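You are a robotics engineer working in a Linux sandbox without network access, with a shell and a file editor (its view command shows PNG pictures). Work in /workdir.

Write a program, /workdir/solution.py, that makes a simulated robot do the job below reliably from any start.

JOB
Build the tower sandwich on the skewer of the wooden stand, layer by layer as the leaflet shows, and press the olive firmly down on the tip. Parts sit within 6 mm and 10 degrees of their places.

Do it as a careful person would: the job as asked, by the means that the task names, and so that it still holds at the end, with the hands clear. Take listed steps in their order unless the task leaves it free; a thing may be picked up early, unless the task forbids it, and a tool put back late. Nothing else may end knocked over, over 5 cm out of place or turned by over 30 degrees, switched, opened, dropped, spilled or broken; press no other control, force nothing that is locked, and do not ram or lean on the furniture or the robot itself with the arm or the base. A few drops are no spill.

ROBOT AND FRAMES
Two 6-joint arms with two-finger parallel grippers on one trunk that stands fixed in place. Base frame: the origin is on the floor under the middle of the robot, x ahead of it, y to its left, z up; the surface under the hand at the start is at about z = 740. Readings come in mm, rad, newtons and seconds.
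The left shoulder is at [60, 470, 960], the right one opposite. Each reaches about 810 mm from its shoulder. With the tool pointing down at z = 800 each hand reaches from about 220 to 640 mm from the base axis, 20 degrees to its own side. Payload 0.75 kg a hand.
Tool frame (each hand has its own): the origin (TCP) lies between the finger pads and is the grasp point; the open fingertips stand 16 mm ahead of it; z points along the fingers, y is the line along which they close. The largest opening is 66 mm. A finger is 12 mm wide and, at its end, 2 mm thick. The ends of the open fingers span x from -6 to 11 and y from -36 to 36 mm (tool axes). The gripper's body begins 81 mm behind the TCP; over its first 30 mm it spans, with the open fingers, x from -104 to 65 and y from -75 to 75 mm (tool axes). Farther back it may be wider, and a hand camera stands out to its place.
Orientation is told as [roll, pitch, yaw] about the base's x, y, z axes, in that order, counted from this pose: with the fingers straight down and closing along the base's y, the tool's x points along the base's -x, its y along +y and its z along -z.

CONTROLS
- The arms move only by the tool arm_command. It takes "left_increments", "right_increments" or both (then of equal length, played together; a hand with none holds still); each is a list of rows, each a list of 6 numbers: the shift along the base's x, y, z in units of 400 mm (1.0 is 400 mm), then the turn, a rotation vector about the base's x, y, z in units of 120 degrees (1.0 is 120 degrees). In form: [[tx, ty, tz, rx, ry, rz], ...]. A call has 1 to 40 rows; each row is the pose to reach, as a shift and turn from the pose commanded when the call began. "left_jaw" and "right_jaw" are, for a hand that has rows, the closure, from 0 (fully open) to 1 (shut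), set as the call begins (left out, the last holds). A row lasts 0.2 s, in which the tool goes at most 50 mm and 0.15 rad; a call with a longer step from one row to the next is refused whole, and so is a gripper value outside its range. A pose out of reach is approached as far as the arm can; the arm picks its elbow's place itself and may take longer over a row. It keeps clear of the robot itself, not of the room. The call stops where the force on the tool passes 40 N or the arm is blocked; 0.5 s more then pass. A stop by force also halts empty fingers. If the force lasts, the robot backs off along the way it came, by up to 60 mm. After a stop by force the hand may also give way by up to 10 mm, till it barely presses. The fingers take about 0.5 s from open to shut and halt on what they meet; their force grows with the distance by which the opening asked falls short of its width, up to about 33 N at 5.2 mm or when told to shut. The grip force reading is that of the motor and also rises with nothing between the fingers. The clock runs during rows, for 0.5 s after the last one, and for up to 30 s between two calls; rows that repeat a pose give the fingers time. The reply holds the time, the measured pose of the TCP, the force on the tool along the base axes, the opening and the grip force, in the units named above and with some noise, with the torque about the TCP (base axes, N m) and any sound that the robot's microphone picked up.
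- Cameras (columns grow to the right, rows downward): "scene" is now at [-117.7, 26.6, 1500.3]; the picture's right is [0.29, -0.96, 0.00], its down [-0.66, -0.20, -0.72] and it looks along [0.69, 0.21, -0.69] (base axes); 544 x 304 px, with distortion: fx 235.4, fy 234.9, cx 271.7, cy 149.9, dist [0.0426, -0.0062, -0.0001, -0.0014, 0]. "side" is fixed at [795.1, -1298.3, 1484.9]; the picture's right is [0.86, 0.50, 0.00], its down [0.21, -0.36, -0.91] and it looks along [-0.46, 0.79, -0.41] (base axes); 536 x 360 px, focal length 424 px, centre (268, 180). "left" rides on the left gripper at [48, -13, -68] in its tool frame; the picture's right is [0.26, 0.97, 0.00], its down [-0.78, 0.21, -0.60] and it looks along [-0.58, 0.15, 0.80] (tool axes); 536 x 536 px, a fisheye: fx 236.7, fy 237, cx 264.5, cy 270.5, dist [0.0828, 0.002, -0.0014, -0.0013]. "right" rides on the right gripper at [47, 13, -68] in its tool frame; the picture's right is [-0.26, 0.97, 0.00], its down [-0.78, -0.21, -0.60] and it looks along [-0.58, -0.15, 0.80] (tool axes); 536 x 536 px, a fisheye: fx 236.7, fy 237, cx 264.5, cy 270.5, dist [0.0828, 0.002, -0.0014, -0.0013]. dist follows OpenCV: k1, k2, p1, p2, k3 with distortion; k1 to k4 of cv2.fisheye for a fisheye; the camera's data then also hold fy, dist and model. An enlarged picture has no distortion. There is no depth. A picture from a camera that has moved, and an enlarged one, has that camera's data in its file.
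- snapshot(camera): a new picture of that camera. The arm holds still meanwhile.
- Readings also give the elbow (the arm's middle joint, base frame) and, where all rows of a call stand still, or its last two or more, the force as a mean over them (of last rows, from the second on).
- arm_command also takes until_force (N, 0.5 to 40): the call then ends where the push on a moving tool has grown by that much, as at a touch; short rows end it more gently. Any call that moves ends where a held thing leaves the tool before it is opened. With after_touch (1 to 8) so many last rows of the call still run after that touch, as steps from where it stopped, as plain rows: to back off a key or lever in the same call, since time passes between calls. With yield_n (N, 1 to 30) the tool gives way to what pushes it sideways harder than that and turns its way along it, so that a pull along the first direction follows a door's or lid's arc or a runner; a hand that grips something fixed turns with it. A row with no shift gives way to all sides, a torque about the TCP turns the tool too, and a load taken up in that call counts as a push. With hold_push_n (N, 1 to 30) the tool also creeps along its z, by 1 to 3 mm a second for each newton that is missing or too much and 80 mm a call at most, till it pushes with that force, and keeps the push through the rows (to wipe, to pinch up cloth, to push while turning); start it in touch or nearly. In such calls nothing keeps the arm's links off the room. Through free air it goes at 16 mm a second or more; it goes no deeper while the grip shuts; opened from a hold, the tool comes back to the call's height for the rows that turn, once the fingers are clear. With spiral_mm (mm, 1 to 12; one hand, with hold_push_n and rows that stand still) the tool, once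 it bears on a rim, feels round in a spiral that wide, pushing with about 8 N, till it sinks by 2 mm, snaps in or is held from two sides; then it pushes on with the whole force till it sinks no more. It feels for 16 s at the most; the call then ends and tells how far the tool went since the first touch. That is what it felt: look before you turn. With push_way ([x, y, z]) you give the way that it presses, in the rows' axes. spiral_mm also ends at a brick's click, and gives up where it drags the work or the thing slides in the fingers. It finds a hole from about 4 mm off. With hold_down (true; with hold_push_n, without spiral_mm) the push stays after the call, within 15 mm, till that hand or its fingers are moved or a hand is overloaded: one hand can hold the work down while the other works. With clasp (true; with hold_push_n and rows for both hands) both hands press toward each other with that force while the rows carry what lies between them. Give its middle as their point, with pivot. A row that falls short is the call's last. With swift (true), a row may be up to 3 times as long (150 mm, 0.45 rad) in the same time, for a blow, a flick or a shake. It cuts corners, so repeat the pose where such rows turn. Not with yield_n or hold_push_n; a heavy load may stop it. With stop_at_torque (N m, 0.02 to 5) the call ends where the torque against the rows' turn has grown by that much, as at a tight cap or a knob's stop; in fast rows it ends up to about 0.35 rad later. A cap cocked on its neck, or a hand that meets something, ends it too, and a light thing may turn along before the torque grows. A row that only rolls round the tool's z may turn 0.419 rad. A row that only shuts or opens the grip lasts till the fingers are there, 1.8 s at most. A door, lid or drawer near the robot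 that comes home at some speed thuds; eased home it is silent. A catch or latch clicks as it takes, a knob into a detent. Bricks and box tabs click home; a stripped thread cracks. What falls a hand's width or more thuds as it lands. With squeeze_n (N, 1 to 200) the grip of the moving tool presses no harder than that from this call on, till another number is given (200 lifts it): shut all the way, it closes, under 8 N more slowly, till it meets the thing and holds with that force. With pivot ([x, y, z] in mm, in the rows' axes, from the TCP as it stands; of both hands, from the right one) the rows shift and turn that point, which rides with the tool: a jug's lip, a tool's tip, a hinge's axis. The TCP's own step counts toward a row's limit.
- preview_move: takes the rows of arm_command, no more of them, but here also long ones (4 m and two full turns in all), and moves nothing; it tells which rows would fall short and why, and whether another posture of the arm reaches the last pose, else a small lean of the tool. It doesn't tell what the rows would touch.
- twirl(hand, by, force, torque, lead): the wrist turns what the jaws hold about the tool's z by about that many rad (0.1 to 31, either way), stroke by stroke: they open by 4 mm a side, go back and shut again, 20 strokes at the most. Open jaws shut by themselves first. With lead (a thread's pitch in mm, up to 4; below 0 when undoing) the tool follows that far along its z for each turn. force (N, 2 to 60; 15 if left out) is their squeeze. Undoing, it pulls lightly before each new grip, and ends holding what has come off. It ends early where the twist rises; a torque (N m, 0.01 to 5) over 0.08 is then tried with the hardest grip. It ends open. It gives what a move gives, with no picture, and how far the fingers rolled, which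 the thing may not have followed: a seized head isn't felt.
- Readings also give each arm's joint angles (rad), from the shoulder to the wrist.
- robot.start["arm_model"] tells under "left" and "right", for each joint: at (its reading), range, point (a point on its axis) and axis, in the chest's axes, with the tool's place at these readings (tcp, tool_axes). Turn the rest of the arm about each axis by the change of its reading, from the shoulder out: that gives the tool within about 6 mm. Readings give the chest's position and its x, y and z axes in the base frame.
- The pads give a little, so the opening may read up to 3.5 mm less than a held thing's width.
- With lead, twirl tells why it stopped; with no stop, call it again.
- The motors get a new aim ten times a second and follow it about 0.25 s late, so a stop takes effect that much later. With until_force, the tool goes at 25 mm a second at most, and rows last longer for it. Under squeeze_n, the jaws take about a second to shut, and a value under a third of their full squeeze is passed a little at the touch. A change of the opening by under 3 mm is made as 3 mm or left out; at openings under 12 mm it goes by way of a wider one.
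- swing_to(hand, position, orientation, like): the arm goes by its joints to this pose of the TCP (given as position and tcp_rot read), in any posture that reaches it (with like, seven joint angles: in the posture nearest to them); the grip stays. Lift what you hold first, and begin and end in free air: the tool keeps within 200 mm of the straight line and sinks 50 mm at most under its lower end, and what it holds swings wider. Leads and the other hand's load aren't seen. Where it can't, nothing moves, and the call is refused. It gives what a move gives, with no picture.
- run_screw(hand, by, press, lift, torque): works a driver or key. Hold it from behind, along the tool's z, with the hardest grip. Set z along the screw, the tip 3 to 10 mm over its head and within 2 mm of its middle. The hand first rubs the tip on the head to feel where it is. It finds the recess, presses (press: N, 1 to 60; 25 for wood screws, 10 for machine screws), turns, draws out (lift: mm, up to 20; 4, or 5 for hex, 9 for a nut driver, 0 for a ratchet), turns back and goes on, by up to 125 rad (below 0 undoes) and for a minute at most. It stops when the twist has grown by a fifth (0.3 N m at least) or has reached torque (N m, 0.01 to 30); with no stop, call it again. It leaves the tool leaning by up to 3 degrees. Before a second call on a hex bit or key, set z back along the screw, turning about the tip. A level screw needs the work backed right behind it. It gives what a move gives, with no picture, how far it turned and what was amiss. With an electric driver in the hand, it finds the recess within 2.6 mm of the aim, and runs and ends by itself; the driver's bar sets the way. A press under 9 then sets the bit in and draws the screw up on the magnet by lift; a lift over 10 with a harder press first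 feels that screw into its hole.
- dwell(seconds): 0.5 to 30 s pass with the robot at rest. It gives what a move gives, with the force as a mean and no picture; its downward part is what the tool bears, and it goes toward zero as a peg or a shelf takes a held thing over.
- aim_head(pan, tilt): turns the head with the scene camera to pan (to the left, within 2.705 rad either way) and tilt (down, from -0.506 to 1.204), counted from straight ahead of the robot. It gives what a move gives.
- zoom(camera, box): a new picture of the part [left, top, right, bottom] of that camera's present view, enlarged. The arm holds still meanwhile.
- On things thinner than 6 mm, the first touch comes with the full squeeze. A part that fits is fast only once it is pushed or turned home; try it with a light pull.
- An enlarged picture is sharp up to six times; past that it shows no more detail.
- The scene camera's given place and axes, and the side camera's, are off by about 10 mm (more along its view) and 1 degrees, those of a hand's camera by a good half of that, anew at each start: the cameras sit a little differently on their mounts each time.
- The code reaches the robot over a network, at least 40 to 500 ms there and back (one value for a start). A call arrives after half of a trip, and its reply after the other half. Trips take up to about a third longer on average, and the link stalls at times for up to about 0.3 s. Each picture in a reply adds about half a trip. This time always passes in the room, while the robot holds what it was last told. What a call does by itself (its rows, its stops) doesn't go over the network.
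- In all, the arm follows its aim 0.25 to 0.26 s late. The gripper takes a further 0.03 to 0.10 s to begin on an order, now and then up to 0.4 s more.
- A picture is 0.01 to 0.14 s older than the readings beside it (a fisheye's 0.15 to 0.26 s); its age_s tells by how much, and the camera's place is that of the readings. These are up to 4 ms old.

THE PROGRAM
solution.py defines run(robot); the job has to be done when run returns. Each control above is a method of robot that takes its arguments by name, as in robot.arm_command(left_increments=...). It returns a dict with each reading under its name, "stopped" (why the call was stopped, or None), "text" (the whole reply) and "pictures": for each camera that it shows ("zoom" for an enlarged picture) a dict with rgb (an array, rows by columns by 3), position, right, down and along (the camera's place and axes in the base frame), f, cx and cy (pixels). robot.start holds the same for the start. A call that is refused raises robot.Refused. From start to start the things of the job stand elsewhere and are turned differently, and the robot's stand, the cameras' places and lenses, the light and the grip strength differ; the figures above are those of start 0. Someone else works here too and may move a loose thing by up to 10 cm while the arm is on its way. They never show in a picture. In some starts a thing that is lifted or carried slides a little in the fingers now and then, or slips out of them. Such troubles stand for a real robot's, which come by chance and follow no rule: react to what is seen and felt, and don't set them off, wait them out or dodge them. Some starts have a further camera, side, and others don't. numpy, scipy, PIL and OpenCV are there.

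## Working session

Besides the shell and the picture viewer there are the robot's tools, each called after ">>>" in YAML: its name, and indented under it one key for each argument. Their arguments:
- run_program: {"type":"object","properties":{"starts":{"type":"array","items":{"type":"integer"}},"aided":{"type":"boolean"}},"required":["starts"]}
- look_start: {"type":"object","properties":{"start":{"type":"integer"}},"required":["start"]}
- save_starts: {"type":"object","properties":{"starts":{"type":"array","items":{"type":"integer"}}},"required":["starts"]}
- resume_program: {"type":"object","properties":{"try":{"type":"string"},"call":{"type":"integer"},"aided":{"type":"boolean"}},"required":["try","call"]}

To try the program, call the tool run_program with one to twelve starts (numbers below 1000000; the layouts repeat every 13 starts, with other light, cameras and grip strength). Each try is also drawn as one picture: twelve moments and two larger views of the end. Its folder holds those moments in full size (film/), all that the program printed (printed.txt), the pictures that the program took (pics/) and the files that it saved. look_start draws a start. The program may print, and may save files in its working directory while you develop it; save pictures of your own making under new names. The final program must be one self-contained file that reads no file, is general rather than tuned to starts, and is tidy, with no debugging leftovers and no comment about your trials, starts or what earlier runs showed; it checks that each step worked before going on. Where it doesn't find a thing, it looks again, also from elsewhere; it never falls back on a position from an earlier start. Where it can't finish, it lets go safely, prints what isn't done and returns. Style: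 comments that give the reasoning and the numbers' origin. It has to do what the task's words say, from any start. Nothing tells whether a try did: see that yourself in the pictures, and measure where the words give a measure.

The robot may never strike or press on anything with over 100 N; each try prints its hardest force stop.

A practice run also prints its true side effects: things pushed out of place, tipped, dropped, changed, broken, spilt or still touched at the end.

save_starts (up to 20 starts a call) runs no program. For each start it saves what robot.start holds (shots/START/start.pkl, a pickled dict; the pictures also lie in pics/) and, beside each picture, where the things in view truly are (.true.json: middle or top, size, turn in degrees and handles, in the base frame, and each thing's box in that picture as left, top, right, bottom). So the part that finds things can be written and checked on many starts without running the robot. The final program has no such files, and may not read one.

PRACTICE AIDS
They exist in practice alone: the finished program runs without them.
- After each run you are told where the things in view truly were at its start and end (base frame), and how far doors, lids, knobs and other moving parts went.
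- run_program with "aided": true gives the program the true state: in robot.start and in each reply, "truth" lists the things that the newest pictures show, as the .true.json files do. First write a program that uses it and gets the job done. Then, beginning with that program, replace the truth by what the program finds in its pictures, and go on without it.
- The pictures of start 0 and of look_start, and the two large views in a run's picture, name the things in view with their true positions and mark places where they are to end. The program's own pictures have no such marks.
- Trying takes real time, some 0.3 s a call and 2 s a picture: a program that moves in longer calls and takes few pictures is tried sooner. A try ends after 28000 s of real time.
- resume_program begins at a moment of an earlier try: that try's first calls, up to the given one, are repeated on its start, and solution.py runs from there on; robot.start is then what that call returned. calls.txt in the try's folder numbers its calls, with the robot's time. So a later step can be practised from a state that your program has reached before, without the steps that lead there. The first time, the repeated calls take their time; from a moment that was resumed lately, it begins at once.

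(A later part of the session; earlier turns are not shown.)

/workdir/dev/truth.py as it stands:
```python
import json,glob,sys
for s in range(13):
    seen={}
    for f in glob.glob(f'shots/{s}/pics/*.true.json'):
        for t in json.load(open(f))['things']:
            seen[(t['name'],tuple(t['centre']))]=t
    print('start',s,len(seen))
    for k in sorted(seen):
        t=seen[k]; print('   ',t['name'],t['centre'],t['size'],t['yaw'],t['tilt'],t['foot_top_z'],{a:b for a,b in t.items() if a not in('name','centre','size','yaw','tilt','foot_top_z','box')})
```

View /workdir/dev/out/s0_left.png

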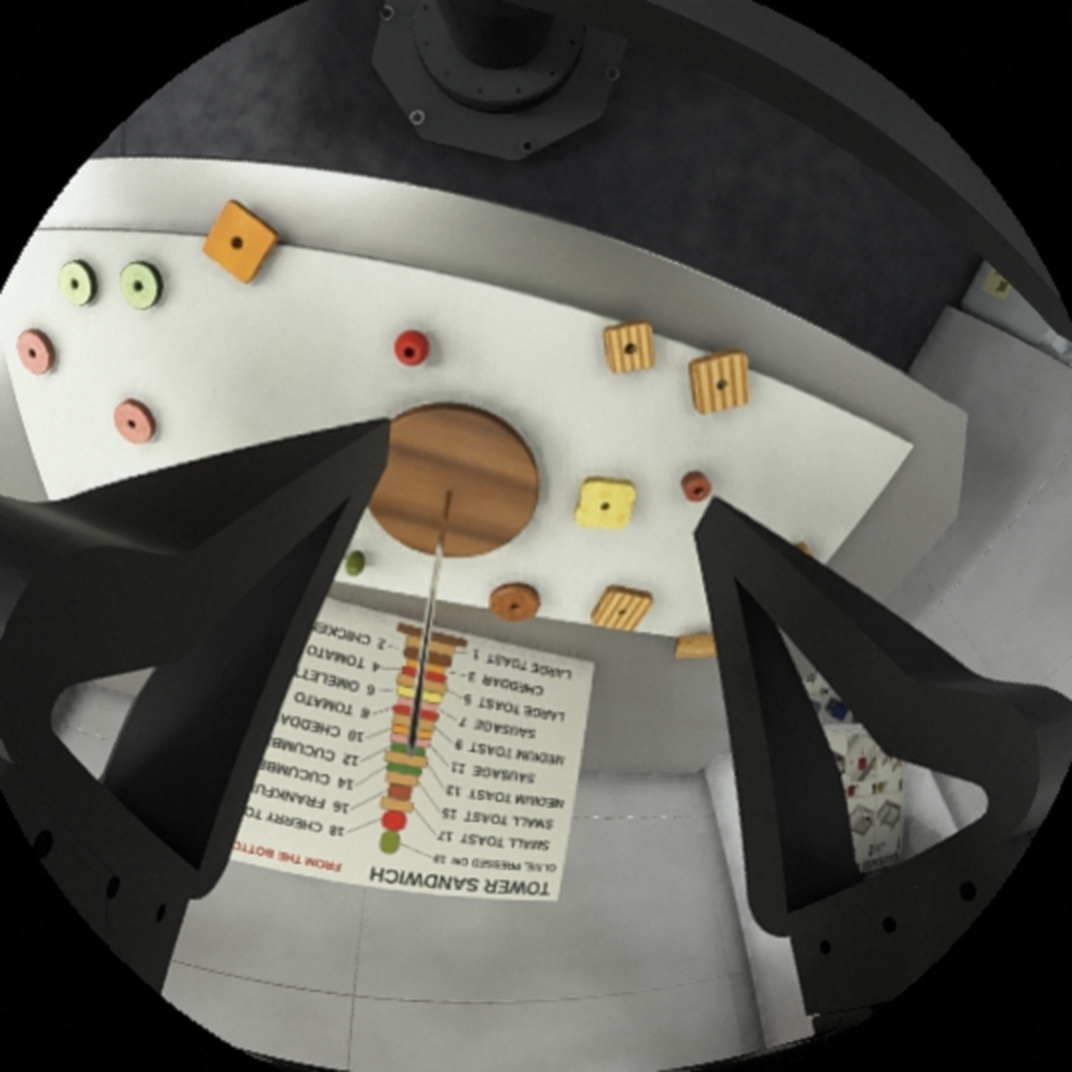

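View /workdir/dev/out/s0_scene.png

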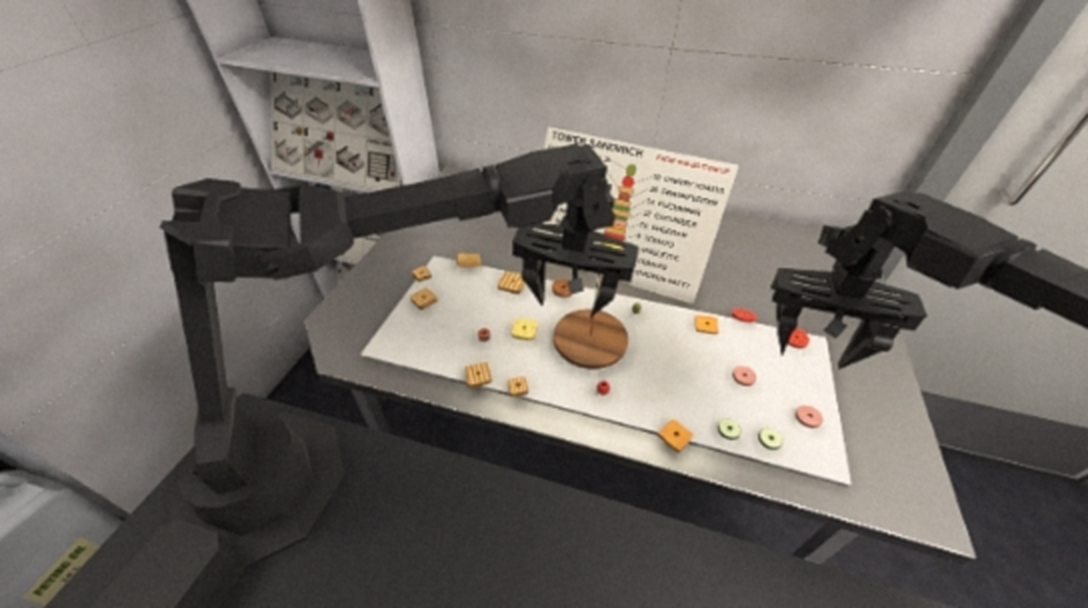

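```bash
cd /workdir; python3 -c "
from PIL import Image
import numpy as np
W=Image.new('RGB',(544*3,304*5))
for s in range(13):
    im=Image.open(f'shots/{s}/pics/000_scene.png'); print(im.size); W.paste(im,((s%3)*544,(s//3)*304))
W.save('dev/out/all_scene.png')
W=Image.new('RGB',(536*3,536*2))
for s in range(1,7):
    im=Image.open(f'shots/{s}/pics/000_left.png').rotate(180); W.paste(im,(((s-1)%3)*536,((s-1)//3)*536))
W.save('dev/out/all_left.png')
W=Image.new('RGB',(536*3,536*2))
for s in range(7,13):
    im=Image.open(f'shots/{s}/pics/000_left.png').rotate(180); W.paste(im,(((s-7)%3)*536,((s-7)//3)*536))
W.save('dev/out/all_left2.png')
"; python3 dev/truth.py | tail -75
```

```text
(544, 304)
(544, 304)
(544, 304)
(544, 304)
(544, 304)
(544, 304)
(544, 304)
(544, 304)
(544, 304)
(544, 304)
(544, 304)
(544, 304)
(544, 304)
    omelette square [506.0, 238.0, 757.0] [49.0, 49.0, 11.0] -91.0 0 [752.0, 763.0] {}
    sausage round [505.0, -296.0, 757.0] [42.0, 42.0, 10.0] 1.0 0 [752.0, 762.0] {}
    sausage round [562.0, -189.0, 757.0] [42.0, 42.0, 10.0] -75.0 0 [752.0, 762.0] {}
    small toast square [345.0, 479.0, 758.0] [34.0, 34.0, 12.0] -87.0 0 [752.0, 764.0] {}
    tomato round [636.0, -170.0, 756.0] [50.0, 50.0, 9.0] -11.0 0 [752.0, 761.0] {}
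    tomato round [651.0, -316.0, 756.0] [50.0, 50.0, 9.0] 68.0 0 [752.0, 761.0] {}
    wooden skewer stand [442.0, 95.0, 874.0] [150.0, 150.0, 245.0] 166.0 0 [752.0, 997.0] {}
start 9 16
    cheddar square [469.0, -292.0, 756.0] [44.0, 44.0, 9.0] 165.0 0 [752.0, 761.0] {}
    cheddar square [623.0, 130.0, 756.0] [44.0, 44.0, 9.0] -63.0 0 [752.0, 761.0] {}
    chicken patty [610.0, 295.0, 758.0] [54.0, 54.0, 13.0] -84.0 0 [752.0, 765.0] {}
    cucumber round [418.0, -138.0, 756.0] [37.0, 37.0, 9.0] -82.0 0 [752.0, 761.0] {}
    cucumber round [509.0, -194.0, 756.0] [37.0, 37.0, 9.0] 128.0 0 [752.0, 761.0] {}
    large toast square [633.0, 516.0, 758.0] [55.0, 55.0, 12.0] -121.0 0 [752.0, 764.0] {}
    large toast square [642.0, 382.0, 758.0] [55.0, 55.0, 12.0] 165.0 0 [752.0, 764.0] {}
    medium toast square [473.0, 386.0, 758.0] [45.0, 45.0, 12.0] -117.0 0 [752.0, 764.0] {}
    medium toast square [523.0, 536.0, 758.0] [45.0, 45.0, 12.0] 60.0 0 [752.0, 764.0] {}
    omelette square [515.0, 295.0, 757.0] [49.0, 49.0, 11.0] -91.0 0 [752.0, 763.0] {}
    sausage round [515.0, -110.0, 757.0] [42.0, 42.0, 10.0] -86.0 0 [752.0, 762.0] {}
    sausage round [682.0, -266.0, 752.0] [42.0, 42.0, 10.0] 20.0 22 [738.0, 767.0] {}
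    small toast square [403.0, 280.0, 758.0] [34.0, 34.0, 12.0] -84.0 0 [752.0, 764.0] {}
    tomato round [598.0, -269.0, 756.0] [50.0, 50.0, 9.0] 79.0 0 [752.0, 761.0] {}
    tomato round [626.0, -144.0, 756.0] [50.0, 50.0, 9.0] 5.0 0 [752.0, 761.0] {}
    wooden skewer stand [500.0, 140.0, 874.0] [150.0, 150.0, 245.0] -90.0 0 [752.0, 997.0] {}
start 10 16
    cheddar square [440.0, -224.0, 756.0] [44.0, 44.0, 9.0] -8.0 0 [752.0, 761.0] {}
    cheddar square [586.0, 16.0, 756.0] [44.0, 44.0, 9.0] -169.0 0 [752.0, 761.0] {}
    chicken patty [544.0, 316.0, 758.0] [54.0, 54.0, 13.0] 111.0 0 [752.0, 765.0] {}
    cucumber round [321.0, -201.0, 756.0] [37.0, 37.0, 9.0] 136.0 0 [752.0, 761.0] {}
    cucumber round [438.0, -116.0, 756.0] [37.0, 37.0, 9.0] -3.0 0 [752.0, 761.0] {}
    large toast square [536.0, 575.0, 758.0] [55.0, 55.0, 12.0] 160.0 0 [752.0, 764.0] {}
    large toast square [581.0, 437.0, 758.0] [55.0, 55.0, 12.0] -18.0 0 [752.0, 764.0] {}
    medium toast square [301.0, 583.0, 758.0] [45.0, 45.0, 12.0] -31.0 0 [752.0, 764.0] {}
    medium toast square [448.0, 574.0, 758.0] [45.0, 45.0, 12.0] -10.0 0 [752.0, 764.0] {}
    omelette square [423.0, 328.0, 757.0] [49.0, 49.0, 11.0] 85.0 0 [752.0, 763.0] {}
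    sausage round [465.0, -60.0, 757.0] [42.0, 42.0, 10.0] -86.0 0 [752.0, 762.0] {}
    sausage round [635.0, -171.0, 752.0] [42.0, 42.0, 10.0] -97.0 20 [739.0, 765.0] {}
    small toast square [294.0, 499.0, 756.0] [34.0, 34.0, 12.0] -48.0 28 [739.0, 773.0] {}
    tomato round [537.0, -111.0, 756.0] [50.0, 50.0, 9.0] -111.0 0 [752.0, 761.0] {}
    tomato round [630.0, -88.0, 753.0] [50.0, 50.0, 9.0] -75.0 21 [738.0, 768.0] {}
    wooden skewer stand [450.0, 190.0, 874.0] [150.0, 150.0, 245.0] -90.0 0 [752.0, 997.0] {}
start 11 16
    cheddar square [292.0, -96.0, 753.0] [44.0, 44.0, 9.0] -99.0 23 [740.0, 767.0] {}
    cheddar square [666.0, -209.0, 744.0] [44.0, 44.0, 9.0] -169.0 0 [740.0, 749.0] {}
    chicken patty [567.0, 202.0, 758.0] [54.0, 54.0, 13.0] 5.0 0 [752.0, 765.0] {}
    cucumber round [339.0, -240.0, 756.0] [37.0, 37.0, 9.0] 53.0 0 [752.0, 761.0] {}
    cucumber round [375.0, -160.0, 756.0] [37.0, 37.0, 9.0] -86.0 0 [752.0, 761.0] {}
    large toast square [560.0, 340.0, 758.0] [55.0, 55.0, 12.0] -90.0 0 [752.0, 764.0] {}
    large toast square [582.0, 459.0, 758.0] [55.0, 55.0, 12.0] 52.0 0 [752.0, 764.0] {}
    medium toast square [353.0, 509.0, 758.0] [45.0, 45.0, 12.0] 5.0 0 [752.0, 764.0] {}
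    medium toast square [381.0, 317.0, 758.0] [45.0, 45.0, 12.0] 42.0 0 [752.0, 764.0] {}
    omelette square [465.0, 245.0, 757.0] [49.0, 49.0, 11.0] -91.0 0 [752.0, 763.0] {}
    sausage round [488.0, -230.0, 757.0] [42.0, 42.0, 10.0] 149.0 0 [752.0, 762.0] {}
    sausage round [558.0, -195.0, 757.0] [42.0, 42.0, 10.0] -81.0 0 [752.0, 762.0] {}
    small toast square [313.0, 189.0, 758.0] [34.0, 34.0, 12.0] -62.0 0 [752.0, 764.0] {}
    tomato round [408.0, -297.0, 756.0] [50.0, 50.0, 9.0] 92.0 0 [752.0, 761.0] {}
    tomato round [599.0, -317.0, 756.0] [50.0, 50.0, 9.0] 106.0 0 [752.0, 761.0] {}
    wooden skewer stand [404.0, 54.0, 874.0] [150.0, 150.0, 245.0] 2.0 0 [752.0, 997.0] {}
start 12 16
    cheddar square [477.0, -126.0, 756.0] [44.0, 44.0, 9.0] 103.0 0 [752.0, 761.0] {}
    cheddar square [645.0, 70.0, 756.0] [44.0, 44.0, 9.0] -180.0 0 [752.0, 761.0] {}
    chicken patty [640.0, 191.0, 758.0] [54.0, 54.0, 13.0] 99.0 0 [752.0, 765.0] {}
    cucumber round [399.0, -222.0, 756.0] [37.0, 37.0, 9.0] 70.0 0 [752.0, 761.0] {}
    cucumber round [534.0, -230.0, 756.0] [37.0, 37.0, 9.0] 123.0 0 [752.0, 761.0] {}
    large toast square [657.0, 431.0, 758.0] [55.0, 55.0, 12.0] -119.0 0 [752.0, 764.0] {}
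    large toast square [758.0, 320.0, 746.0] [55.0, 55.0, 12.0] 49.0 0 [740.0, 752.0] {}
    medium toast square [446.0, 278.0, 758.0] [45.0, 45.0, 12.0] -97.0 0 [752.0, 764.0] {}
    medium toast square [513.0, 469.0, 758.0] [45.0, 45.0, 12.0] 114.0 0 [752.0, 764.0] {}
    omelette square [529.0, 178.0, 757.0] [49.0, 49.0, 11.0] -58.0 0 [752.0, 763.0] {}
    sausage round [463.0, -362.0, 757.0] [42.0, 42.0, 10.0] -148.0 0 [752.0, 762.0] {}
    sausage round [680.0, -300.0, 753.0] [42.0, 42.0, 10.0] -53.0 24 [737.0, 769.0] {}
    small toast square [369.0, 332.0, 758.0] [34.0, 34.0, 12.0] 129.0 0 [752.0, 764.0] {}
    tomato round [540.0, -359.0, 756.0] [50.0, 50.0, 9.0] -136.0 0 [752.0, 761.0] {}
    tomato round [610.0, -210.0, 756.0] [50.0, 50.0, 9.0] -91.0 0 [752.0, 761.0] {}
    wooden skewer stand [470.0, 19.0, 874.0] [150.0, 150.0, 245.0] 9.0 0 [752.0, 997.0] {}
```

View /workdir/dev/out/all_scene.png

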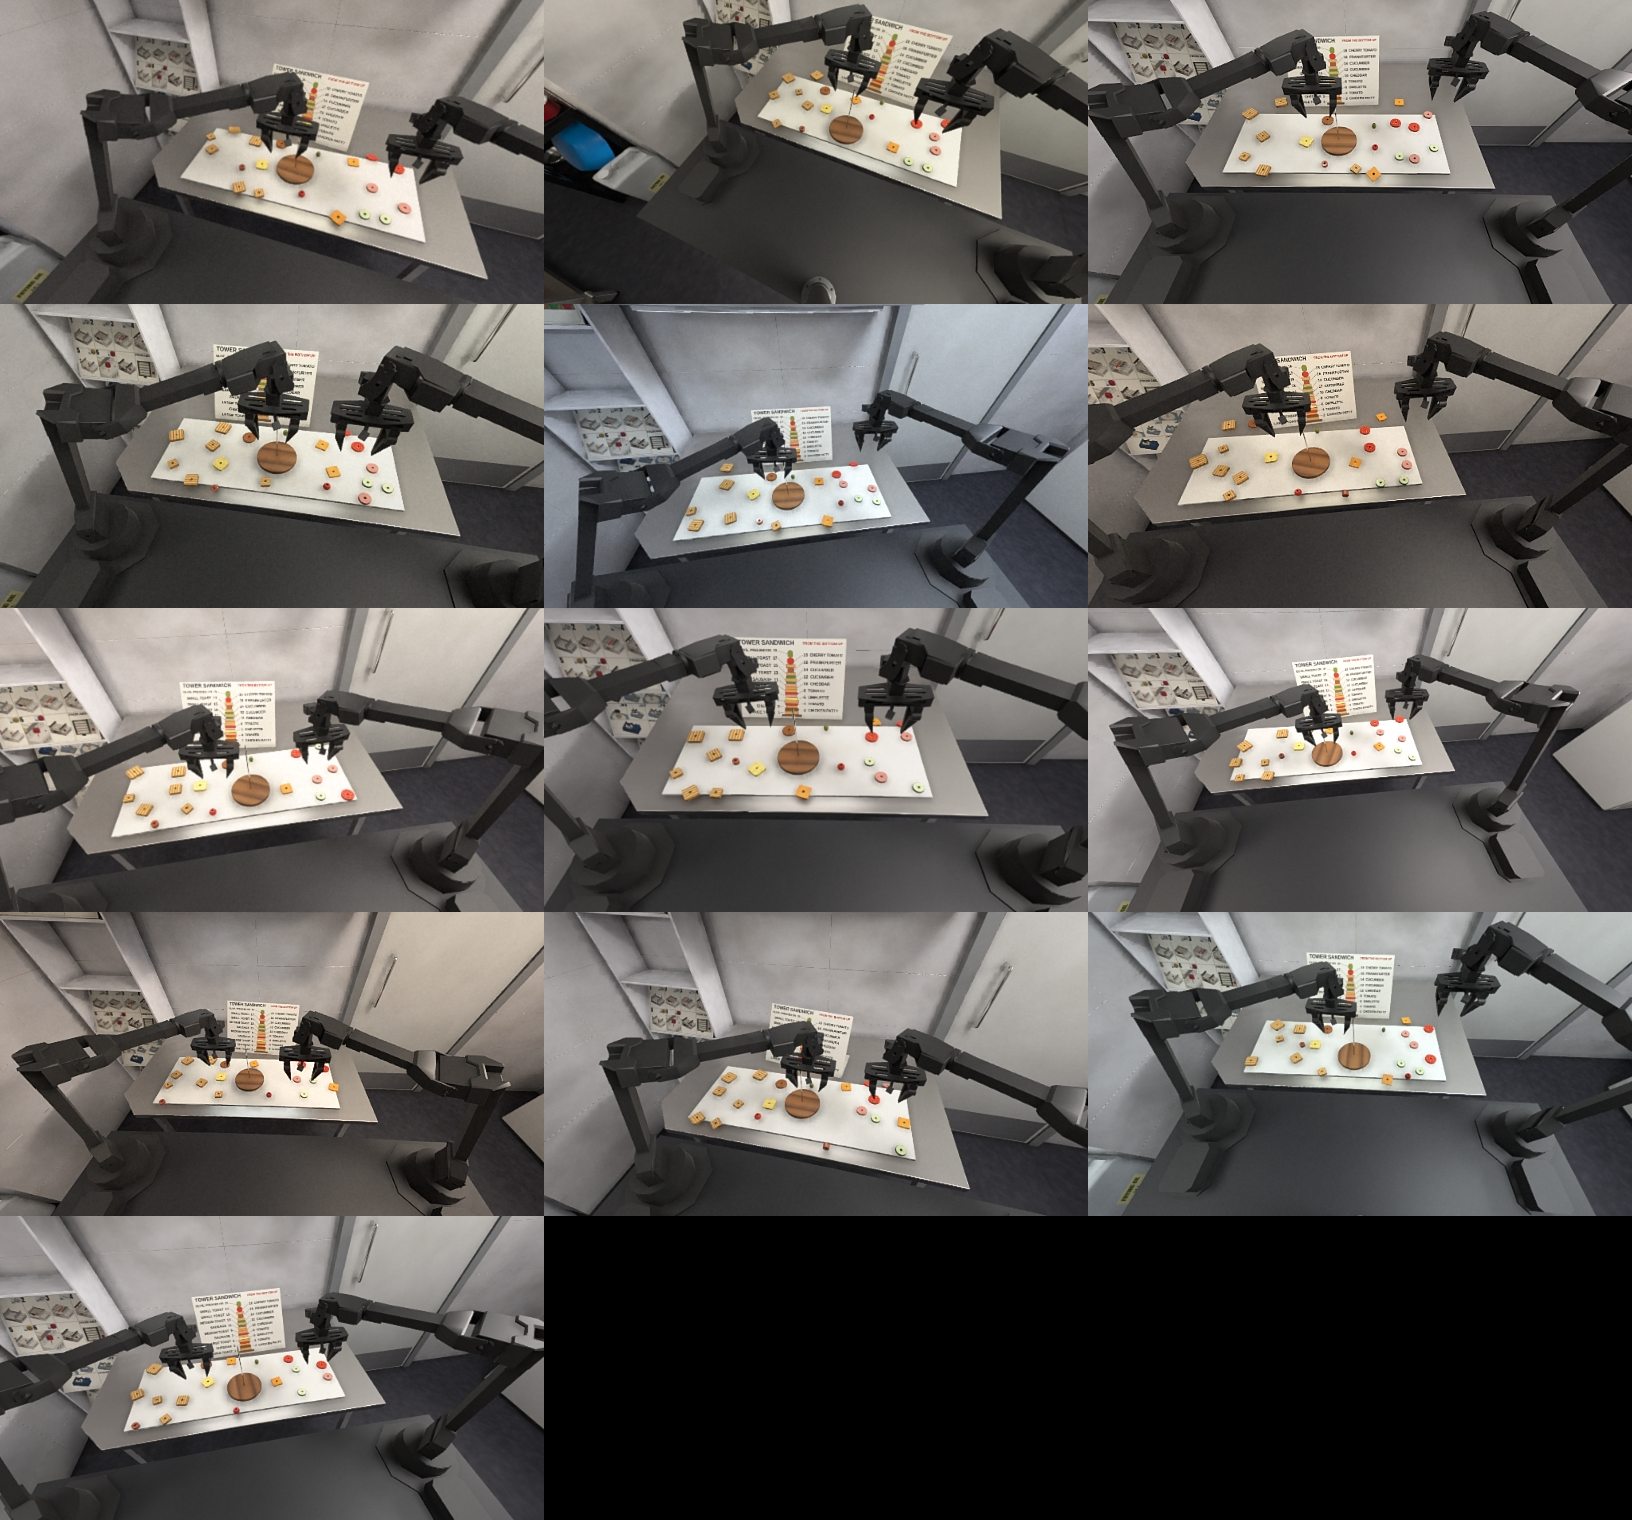

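View /workdir/dev/out/all_left.png

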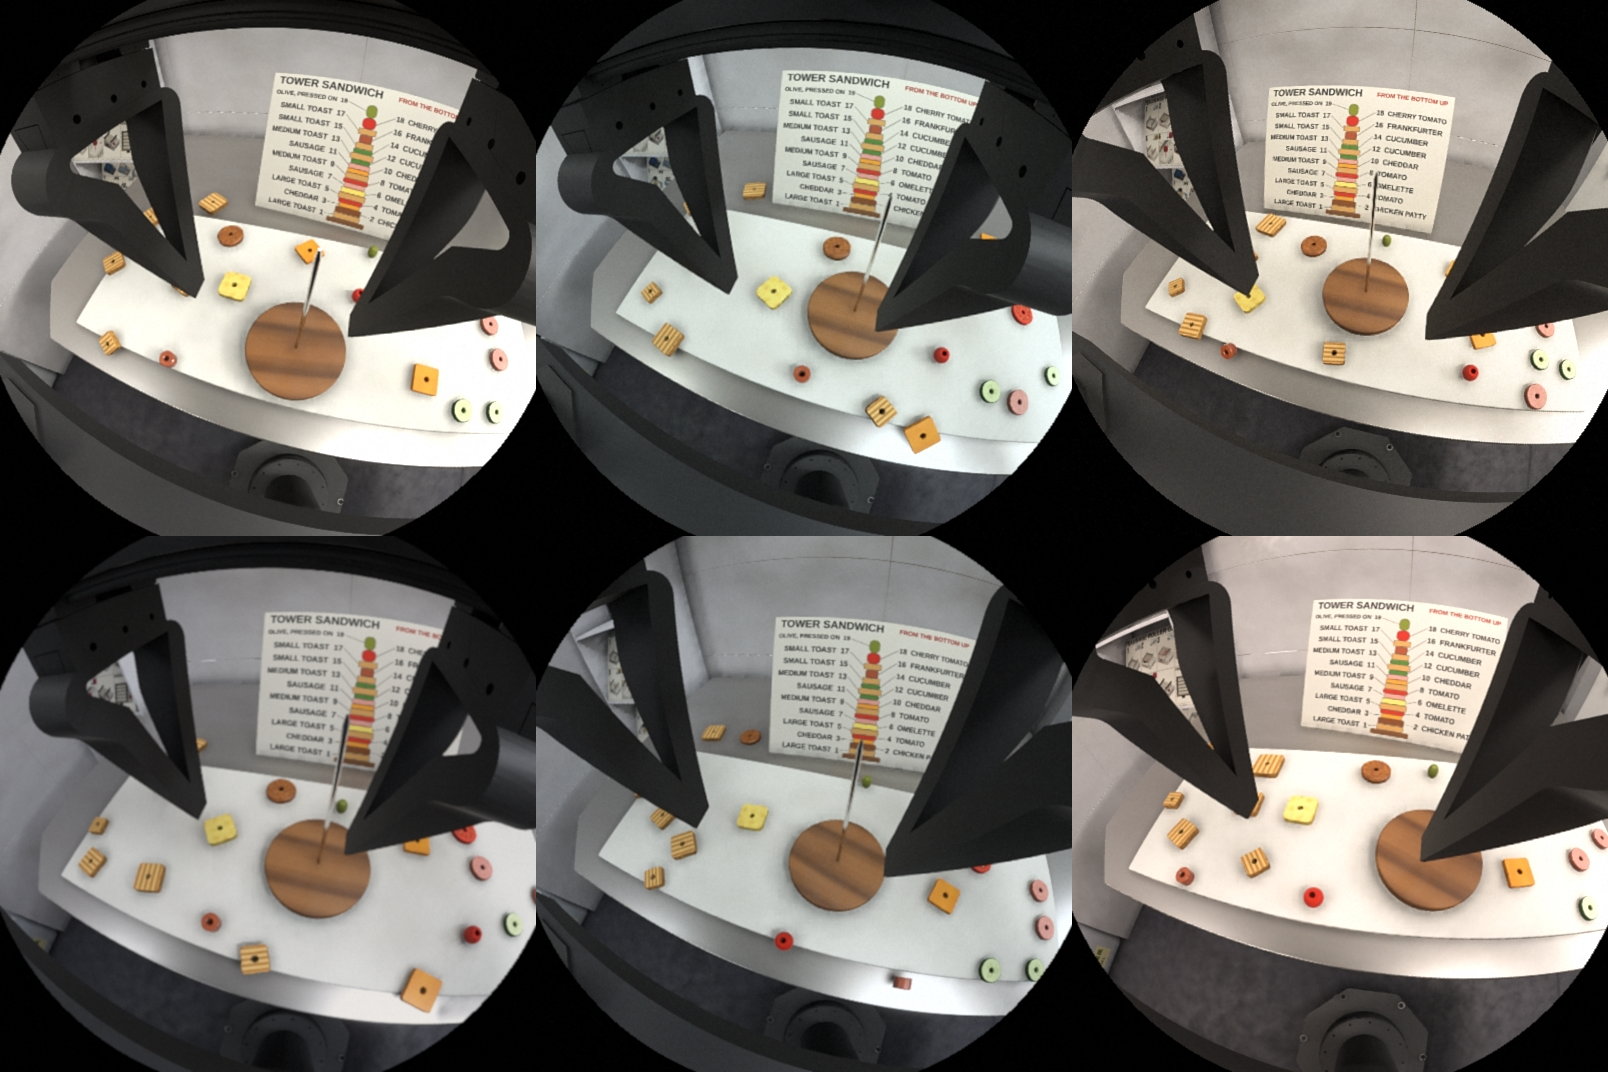

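View /workdir/dev/out/all_left2.png

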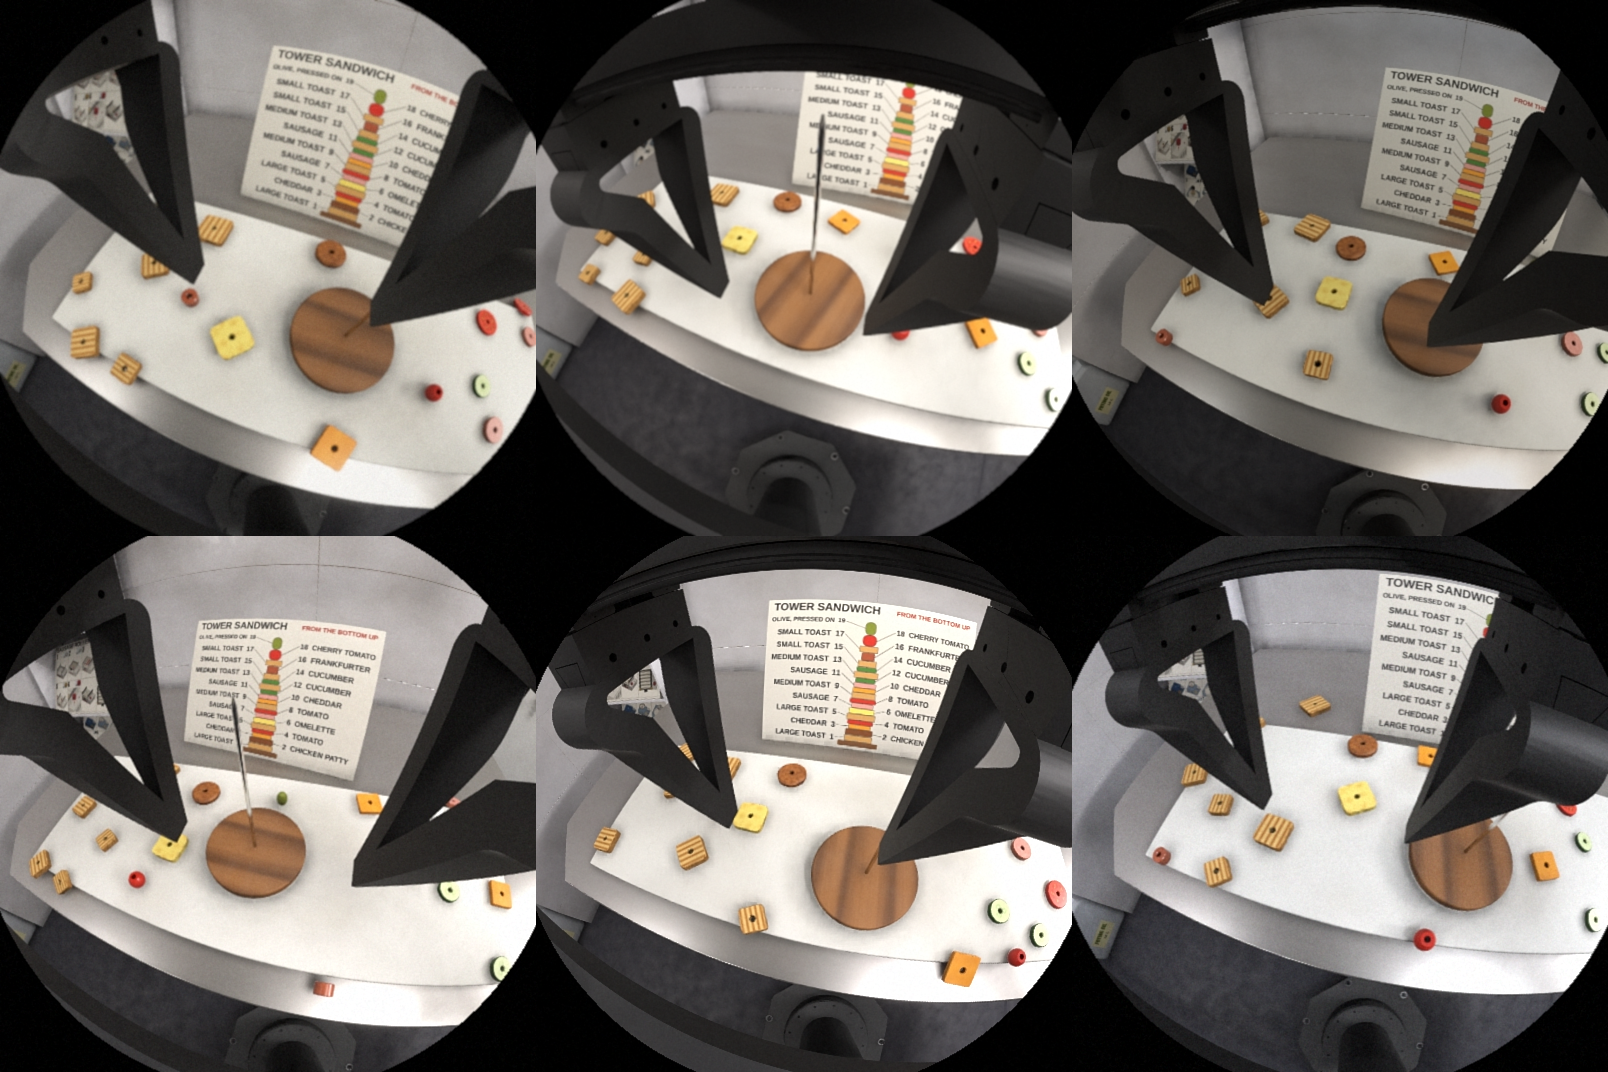

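```bash
cd /workdir; cat > dev/mounts.py <<'E'
import pickle,numpy as np,sys
from scipy.spatial.transform import Rotation as Rot
np.set_printoptions(precision=2,suppress=True,linewidth=200)
R0=np.diag([-1.,1,-1])
for s in range(13):
    st=pickle.load(open(f'shots/{s}/start.pkl','rb'))
    print(s,'scene',st['pictures']['scene']['position'],st['pictures']['scene']['f'],st['head pan, tilt'],'chest',st['chest position'], list(st['pictures']))
    for h in('left','right'):
        p=np.array(st[h+'_position']);R=Rot.from_euler('xyz',st[h+'_tcp_rot']).as_matrix()@R0
        c=st['pictures'][h]
        print('   ',h,p,np.array(st[h+'_tcp_rot']),R.T@(c['position']-p),R.T@c['right'],R.T@c['along'],c['f'],c['cx'],c['cy'],c['dist'])
E
python3 dev/mounts.py
cat > solution.py <<'E'
import time, numpy as np
def run(robot):
    t=time.time()
    r=robot.arm_command(left_increments=[[0,0,0.05,0,0,0]])
    print(r['text']); print(list(r), list(r['pictures']), time.time()-t)
    t=time.time()
    r=robot.zoom(camera='left',box=[120,290,320,460])
    print(r['text']); print(list(r), {k:{a:(b if a!='rgb' else b.shape) for a,b in v.items()} for k,v in r['pictures'].items()}, time.time()-t)
    r=robot.zoom(camera='left',box=[170,290,260,380])
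    r=robot.zoom(camera='left',box=[140,130,230,220])
    r=robot.zoom(camera='scene',box=[270,110,360,200])
    print(r['text']); print(list(r), {k:{a:(b if a!='rgb' else b.shape) for a,b in v.items()} for k,v in r['pictures'].items()}, time.time()-t)
    r=robot.snapshot(camera='left')
    print(r['text']); print(list(r))
    r=robot.dwell(seconds=0.5)
    print(r['text']); print(list(r))
    r=robot.aim_head(pan=0.1,tilt=0.85)
    print(r['text']); print(list(r), list(r['pictures']))
    r=robot.preview_move(left_increments=[[1.2,0,0.05,0,0,0]])
    print(r)
    print([a for a in dir(robot) if not a.startswith('_')])
E
```

```text
0 scene [-117.7   26.6 1500.3] 235.4 [0.29, 0.764] chest [0.0, -0.1, 959.9] ['scene', 'right', 'left', 'side']
    left [ 334.   118.6 1035.3] [0.01 0.01 0.  ] [ 46.98 -12.88 -68.69] [ 0.26  0.97 -0.  ] [-0.58  0.15  0.8 ] 236.7 264.5 270.5 [ 0.08  0.   -0.   -0.  ]
    right [ 369.2 -196.4 1006.5] [-0.01  0.01  0.  ] [ 47.98  12.59 -68.28] [-0.26  0.97 -0.  ] [-0.58 -0.15  0.8 ] 236.7 264.5 270.5 [ 0.08  0.   -0.   -0.  ]
1 scene [-139.1   28.3 1475.9] 197.5 [0.396, 1.056] chest [0.1, -0.2, 960.1] ['scene', 'right', 'left', 'side']
    left [ 329.4  130.  1039.4] [ 0.01  0.01 -0.  ] [ 47.15 -12.88 -68.59] [0.26 0.97 0.  ] [-0.58  0.15  0.8 ] 236.7 264.5 270.5 [ 0.08  0.   -0.   -0.  ]
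    right [ 268.3 -109.8 1063.9] [-0.01  0.01  0.  ] [ 47.73  12.7  -68.01] [-0.26  0.97  0.  ] [-0.58 -0.15  0.8 ] 236.7 264.5 270.5 [ 0.08  0.   -0.   -0.  ]
2 scene [-123.7    0.4 1486.2] 218.7 [0.005, 0.925] chest [-0.2, 0.2, 960.0] ['scene', 'right', 'left', 'side']
    left [ 334.5  116.  1039.5] [ 0.01  0.01 -0.  ] [ 47.87 -11.99 -68.7 ] [0.26 0.97 0.  ] [-0.58  0.15  0.8 ] 236.7 264.5 270.5 [ 0.08  0.   -0.   -0.  ]
    right [ 395.2 -256.1 1053.9] [-0.01  0.01  0.  ] [ 47.16  12.21 -68.17] [-0.26  0.97  0.  ] [-0.58 -0.16  0.8 ] 236.7 264.5 270.5 [ 0.08  0.   -0.   -0.  ]
3 scene [-122.5   12.2 1488.9] 244.5 [0.143, 0.892] chest [-0.1, 0.0, 960.1] ['scene', 'right', 'left', 'side']
    left [ 279.5   78.3 1062.5] [0.01 0.01 0.  ] [ 47.14 -12.35 -68.61] [ 0.25  0.97 -0.  ] [-0.58  0.15  0.8 ] 236.7 264.5 270.5 [ 0.08  0.   -0.   -0.  ]
    right [ 264.9 -118.2 1073.2] [-0.01  0.    0.  ] [ 47.6   12.39 -68.37] [-0.26  0.97 -0.  ] [-0.58 -0.15  0.8 ] 236.7 264.5 270.5 [ 0.08  0.   -0.   -0.  ]
4 scene [-113.1  -12.1 1503. ] 189.1 [-0.127, 0.737] chest [0.1, 0.0, 959.9] ['scene', 'right', 'left', 'side']
    left [ 347.5   67.1 1008.3] [0.01 0.01 0.  ] [ 47.99 -12.31 -68.59] [0.26 0.97 0.  ] [-0.58  0.15  0.8 ] 236.7 264.5 270.5 [ 0.08  0.   -0.   -0.  ]
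    right [ 417.5 -294.4 1038.2] [-0.01  0.01  0.  ] [ 47.35  12.56 -68.05] [-0.26  0.97  0.  ] [-0.58 -0.15  0.8 ] 236.7 264.5 270.5 [ 0.08  0.   -0.   -0.  ]
5 scene [-122.1   -8.8 1488.8] 219.7 [-0.105, 0.892] chest [-0.1, -0.0, 959.9] ['scene', 'right', 'left', 'side']
    left [ 325.2  140.7 1053.6] [0.01 0.01 0.  ] [ 47.18 -12.91 -68.7 ] [ 0.25  0.97 -0.  ] [-0.58  0.15  0.8 ] 236.7 264.5 270.5 [ 0.08  0.   -0.   -0.  ]
    right [ 350.5 -228.2 1059. ] [-0.01  0.01  0.  ] [ 47.61  12.99 -68.05] [-0.26  0.97 -0.  ] [-0.58 -0.15  0.8 ] 236.7 264.5 270.5 [ 0.08  0.   -0.   -0.  ]
6 scene [-115.6  -14.3 1499.2] 235.1 [-0.155, 0.777] chest [-0.1, 0.0, 960.0] ['scene', 'right', 'left', 'side']
    left [341.8  91.9 996.3] [ 0.01  0.01 -0.  ] [ 47.93 -12.86 -68.83] [ 0.26  0.97 -0.  ] [-0.58  0.15  0.8 ] 236.7 264.5 270.5 [ 0.08  0.   -0.   -0.  ]
    right [ 354.8 -220.7 1000.6] [-0.01  0.01  0.  ] [ 46.84  12.43 -67.18] [-0.25  0.97 -0.  ] [-0.58 -0.15  0.8 ] 236.7 264.5 270.5 [ 0.08  0.   -0.   -0.  ]
7 scene [-121.9    2.3 1488.4] 251.7 [0.028, 0.897] chest [0.1, 0.0, 959.9] ['scene', 'right', 'left', 'side']
    left [ 377.2  180.1 1007.6] [0.01 0.01 0.  ] [ 47.98 -11.98 -68.58] [0.26 0.97 0.  ] [-0.58  0.15  0.8 ] 236.7 264.5 270.5 [ 0.08  0.   -0.   -0.  ]
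    right [ 321.8 -147.5 1042.9] [-0.01  0.01  0.  ] [ 47.75  12.41 -68.09] [-0.26  0.97 -0.  ] [-0.58 -0.15  0.8 ] 236.7 264.5 270.5 [ 0.08  0.   -0.   -0.  ]
8 scene [-125.    -9.4 1485.2] 184.4 [-0.113, 0.935] chest [0.0, 0.1, 960.0] ['scene', 'right', 'left', 'side']
    left [344.2  83.4 969.1] [0.01 0.01 0.  ] [ 47.32 -12.01 -68.54] [0.25 0.97 0.  ] [-0.58  0.15  0.8 ] 236.7 264.5 270.5 [ 0.08  0.   -0.   -0.  ]
    right [ 422.6 -226.8  991.6] [-0.01  0.01  0.  ] [ 47.52  12.62 -68.27] [-0.26  0.97  0.  ] [-0.58 -0.15  0.8 ] 236.7 264.5 270.5 [ 0.08  0.   -0.   -0.  ]
9 scene [-115.1    2.8 1498.3] 184.4 [0.03, 0.787] chest [-0.0, 0.1, 960.1] ['scene', 'right', 'left', 'side']
    left [ 381.2  229.6 1001.9] [ 0.01  0.01 -0.  ] [ 47.61 -13.33 -68.9 ] [0.26 0.97 0.  ] [-0.58  0.15  0.8 ] 236.7 264.5 270.5 [ 0.08  0.   -0.   -0.  ]
    right [ 279.8  -75.8 1049.1] [-0.01  0.01  0.  ] [ 47.69  12.88 -68.18] [-0.26  0.97 -0.  ] [-0.58 -0.15  0.8 ] 236.7 264.5 270.5 [ 0.08  0.   -0.   -0.  ]
10 scene [-113.6   18.9 1504.2] 216.2 [0.199, 0.724] chest [0.2, -0.0, 960.0] ['scene', 'right', 'left', 'side']
    left [ 326.5  137.7 1018.2] [ 0.01  0.01 -0.  ] [ 46.79 -12.5  -68.81] [ 0.26  0.97 -0.  ] [-0.58  0.15  0.8 ] 236.7 264.5 270.5 [ 0.08  0.   -0.   -0.  ]
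    right [ 336.4 -109.6 1017.1] [-0.01  0.01  0.  ] [ 47.85  12.31 -68.29] [-0.26  0.97  0.  ] [-0.58 -0.15  0.8 ] 236.7 264.5 270.5 [ 0.08  0.   -0.   -0.  ]
11 scene [-126.4    4.5 1483.2] 196.1 [0.056, 0.962] chest [-0.0, -0.0, 960.2] ['scene', 'right', 'left', 'side']
    left [ 335.2  113.3 1005.8] [ 0.01  0.01 -0.  ] [ 48.06 -12.21 -68.79] [ 0.26  0.97 -0.  ] [-0.58  0.15  0.8 ] 236.7 264.5 270.5 [ 0.08  0.   -0.   -0.  ]
    right [ 337.7 -247.3 1100. ] [-0.01  0.    0.  ] [ 47.21  12.46 -68.52] [-0.26  0.97  0.  ] [-0.58 -0.15  0.8 ] 236.7 264.5 270.5 [ 0.08  0.   -0.   -0.  ]
12 scene [-119.   -15.5 1494.3] 210.0 [-0.175, 0.831] chest [0.1, -0.0, 959.9] ['scene', 'right', 'left', 'side']
    left [386.2 160.8 969.9] [ 0.01  0.01 -0.  ] [ 47.49 -12.34 -68.72] [0.26 0.97 0.  ] [-0.58  0.15  0.8 ] 236.7 264.5 270.5 [ 0.08  0.   -0.   -0.  ]
    right [ 344.2 -237.1 1010.1] [-0.01  0.01  0.  ] [ 45.69  11.77 -65.55] [-0.26  0.97 -0.  ] [-0.58 -0.15  0.8 ] 236.7 264.5 270.5 [ 0.08  0.   -0.   -0.  ]
```

>>> run_program:
  starts: [0]

```text
start 0: the program ran to its end; ended at 5 s after 9 calls; force stops 0; side effects: none; picture: runs/002_start0/film.png
truly, at the start (base frame, mm): wooden skewer stand middle [515.0, 106.0, 874.0], turned 87.0 degrees; large toast square middle [628.0, 313.0, 758.0], turned -92.0 degrees; chicken patty middle [645.0, 197.0, 758.0], turned 87.0 degrees; cheddar square middle [351.0, -79.0, 756.0], turned 150.0 degrees; tomato round middle [644.0, -289.0, 756.0], turned -111.0 degrees; large toast square middle [674.0, 440.0, 757.0], turned -151.0 degrees; omelette square middle [502.0, 242.0, 757.0], turned 10.0 degrees; sausage round middle [457.0, -296.0, 757.0], turned 160.0 degrees; tomato round middle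 [683.0, -191.0, 752.0], turned 71.0 degrees; medium toast square middle [367.0, 288.0, 758.0], turned 124.0 degrees; cheddar square middle [629.0, -116.0, 756.0], turned -83.0 degrees; sausage round middle [514.0, -190.0, 757.0], turned -2.0 degrees; cucumber round middle [392.0, -231.0, 756.0], turned 80.0 degrees; medium toast square middle [522.0, 479.0, 758.0], turned -121.0 degrees; cucumber round middle [390.0, -165.0, 756.0], turned 51.0 degrees; small toast square middle [364.0, 208.0, 758.0], turned 119.0 degrees
truly, at the end (base frame, mm): wooden skewer stand middle [515.0, 106.0, 874.0], turned 87.0 degrees; large toast square middle [628.0, 313.0, 758.0], turned -92.0 degrees; chicken patty middle [645.0, 197.0, 758.0], turned 87.0 degrees; cheddar square middle [351.0, -79.0, 756.0], turned 150.0 degrees; tomato round middle [644.0, -289.0, 756.0], turned -111.0 degrees; large toast square middle [674.0, 440.0, 757.0], turned -151.0 degrees; omelette square middle [502.0, 242.0, 757.0], turned 10.0 degrees; sausage round middle [457.0, -296.0, 757.0], turned 160.0 degrees; tomato round middle [683.0, -191.0, 752.0], turned 71.0 degrees; medium toast square middle [367.0, 288.0, 758.0], turned 124.0 degrees; cheddar square middle [629.0, -116.0, 756.0], turned -83.0 degrees; sausage round middle [514.0, -190.0, 757.0], turned -2.0 degrees; cucumber round middle [392.0, -231.0, 756.0], turned 80.0 degrees; medium toast square middle [522.0, 479.0, 758.0], turned -121.0 degrees; cucumber round middle [390.0, -165.0, 756.0], turned 51.0 degrees; small toast square middle [364.0, 208.0, 758.0], turned 119.0 degrees
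orce: [-6.96, 9.27, -6.25]
left_moment: [-0.29, -0.17, -0.03]
left_width: 66.0
left_gripper_force: 0.0
left_joint angles: [0.908, 0.309, 0.0, 1.161, 0.0, 1.681, 0.908]
left_elbow: [151.1, 353.0, 1228.0]
right_position: [369.3, -196.5, 1006.6]
right_tcp_rot: [-0.009, 0.007, 0.0]
right_force: [-1.3, -1.4, -1.4]
right_mean force: [-1.51, -1.14, -1.14]
right_moment: [0.09, -0.12, -0.06]
right_width: 66.0
right_gripper_force: 0.0
right_joint angles: [0.724, 0.197, 0.0, 1.494, 0.0, 1.461, 0.723]
right_elbow: [147.9, -392.0, 1242.0]
chest position: [0.0, -0.1, 959.9]
chest axes: [[1.0, 0.0, 0.0], [0.0, 1.0, 0.0], [0.0, 0.0, 1.0]]
head pan, tilt: [0.29, 0.764]
['stopped', 'text', 'clock', 'left_position', 'left_tcp_rot', 'left_force', 'left_mean force', 'left_moment', 'left_width', 'left_gripper_force', 'left_joint angles', 'left_elbow', 'right_position', 'right_tcp_rot', 'right_force', 'right_mean force', 'right_moment', 'right_width', 'right_gripper_force', 'right_joint angles', 'right_elbow', 'chest position', 'chest axes', 'head pan, tilt', 'pictures']
clock: 4.8
left_position: [333.6, 119.2, 1058.5]
left_tcp_rot: [0.007, 0.005, 0.0]
left_force: [-6.0, 7.8, -5.6]
left_moment: [-0.29, -0.1, -0.02]
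left_width: 66.0
left_gripper_force: 0.1
left_joint angles: [0.909, 0.309, 0.0, 1.159, 0.0, 1.681, 0.908]
left_elbow: [151.1, 353.0, 1228.0]
right_position: [369.3, -196.5, 1006.6]
right_tcp_rot: [-0.009, 0.007, 0.0]
right_force: [-1.3, -0.6, -1.5]
right_moment: [0.07, -0.12, -0.04]
right_width: 66.0
right_gripper_force: 0.0
right_joint angles: [0.724, 0.197, 0.0, 1.494, 0.0, 1.461, 0.723]
right_elbow: [147.9, -392.0, 1242.0]
chest position: [0.0, -0.1, 959.9]
chest axes: [[1.0, 0.0, 0.0], [0.0, 1.0, 0.0], [0.0, 0.0, 1.0]]
head pan, tilt: [0.099, 0.85]
['stopped', 'text', 'clock', 'left_position', 'left_tcp_rot', 'left_force', 'left_moment', 'left_width', 'left_gripper_force', 'left_joint angles', 'left_elbow', 'right_position', 'right_tcp_rot', 'right_force', 'right_moment', 'right_width', 'right_gripper_force', 'right_joint angles', 'right_elbow', 'chest position', 'chest axes', 'head pan, tilt', 'pictures'] []
{'stopped': None, 'text': 'left hand would fall short: row 1 (row 1: the arm is stretched; short by 368.0 mm and 0.0 rad; no clear posture reaches the last pose from here)', 'left hand would fall short': 'row 1 (row 1: the arm is stretched; short by 368.0 mm and 0.0 rad; no clear posture reaches the last pose from here)', 'pictures': {}}
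['Refused', 'start']
```

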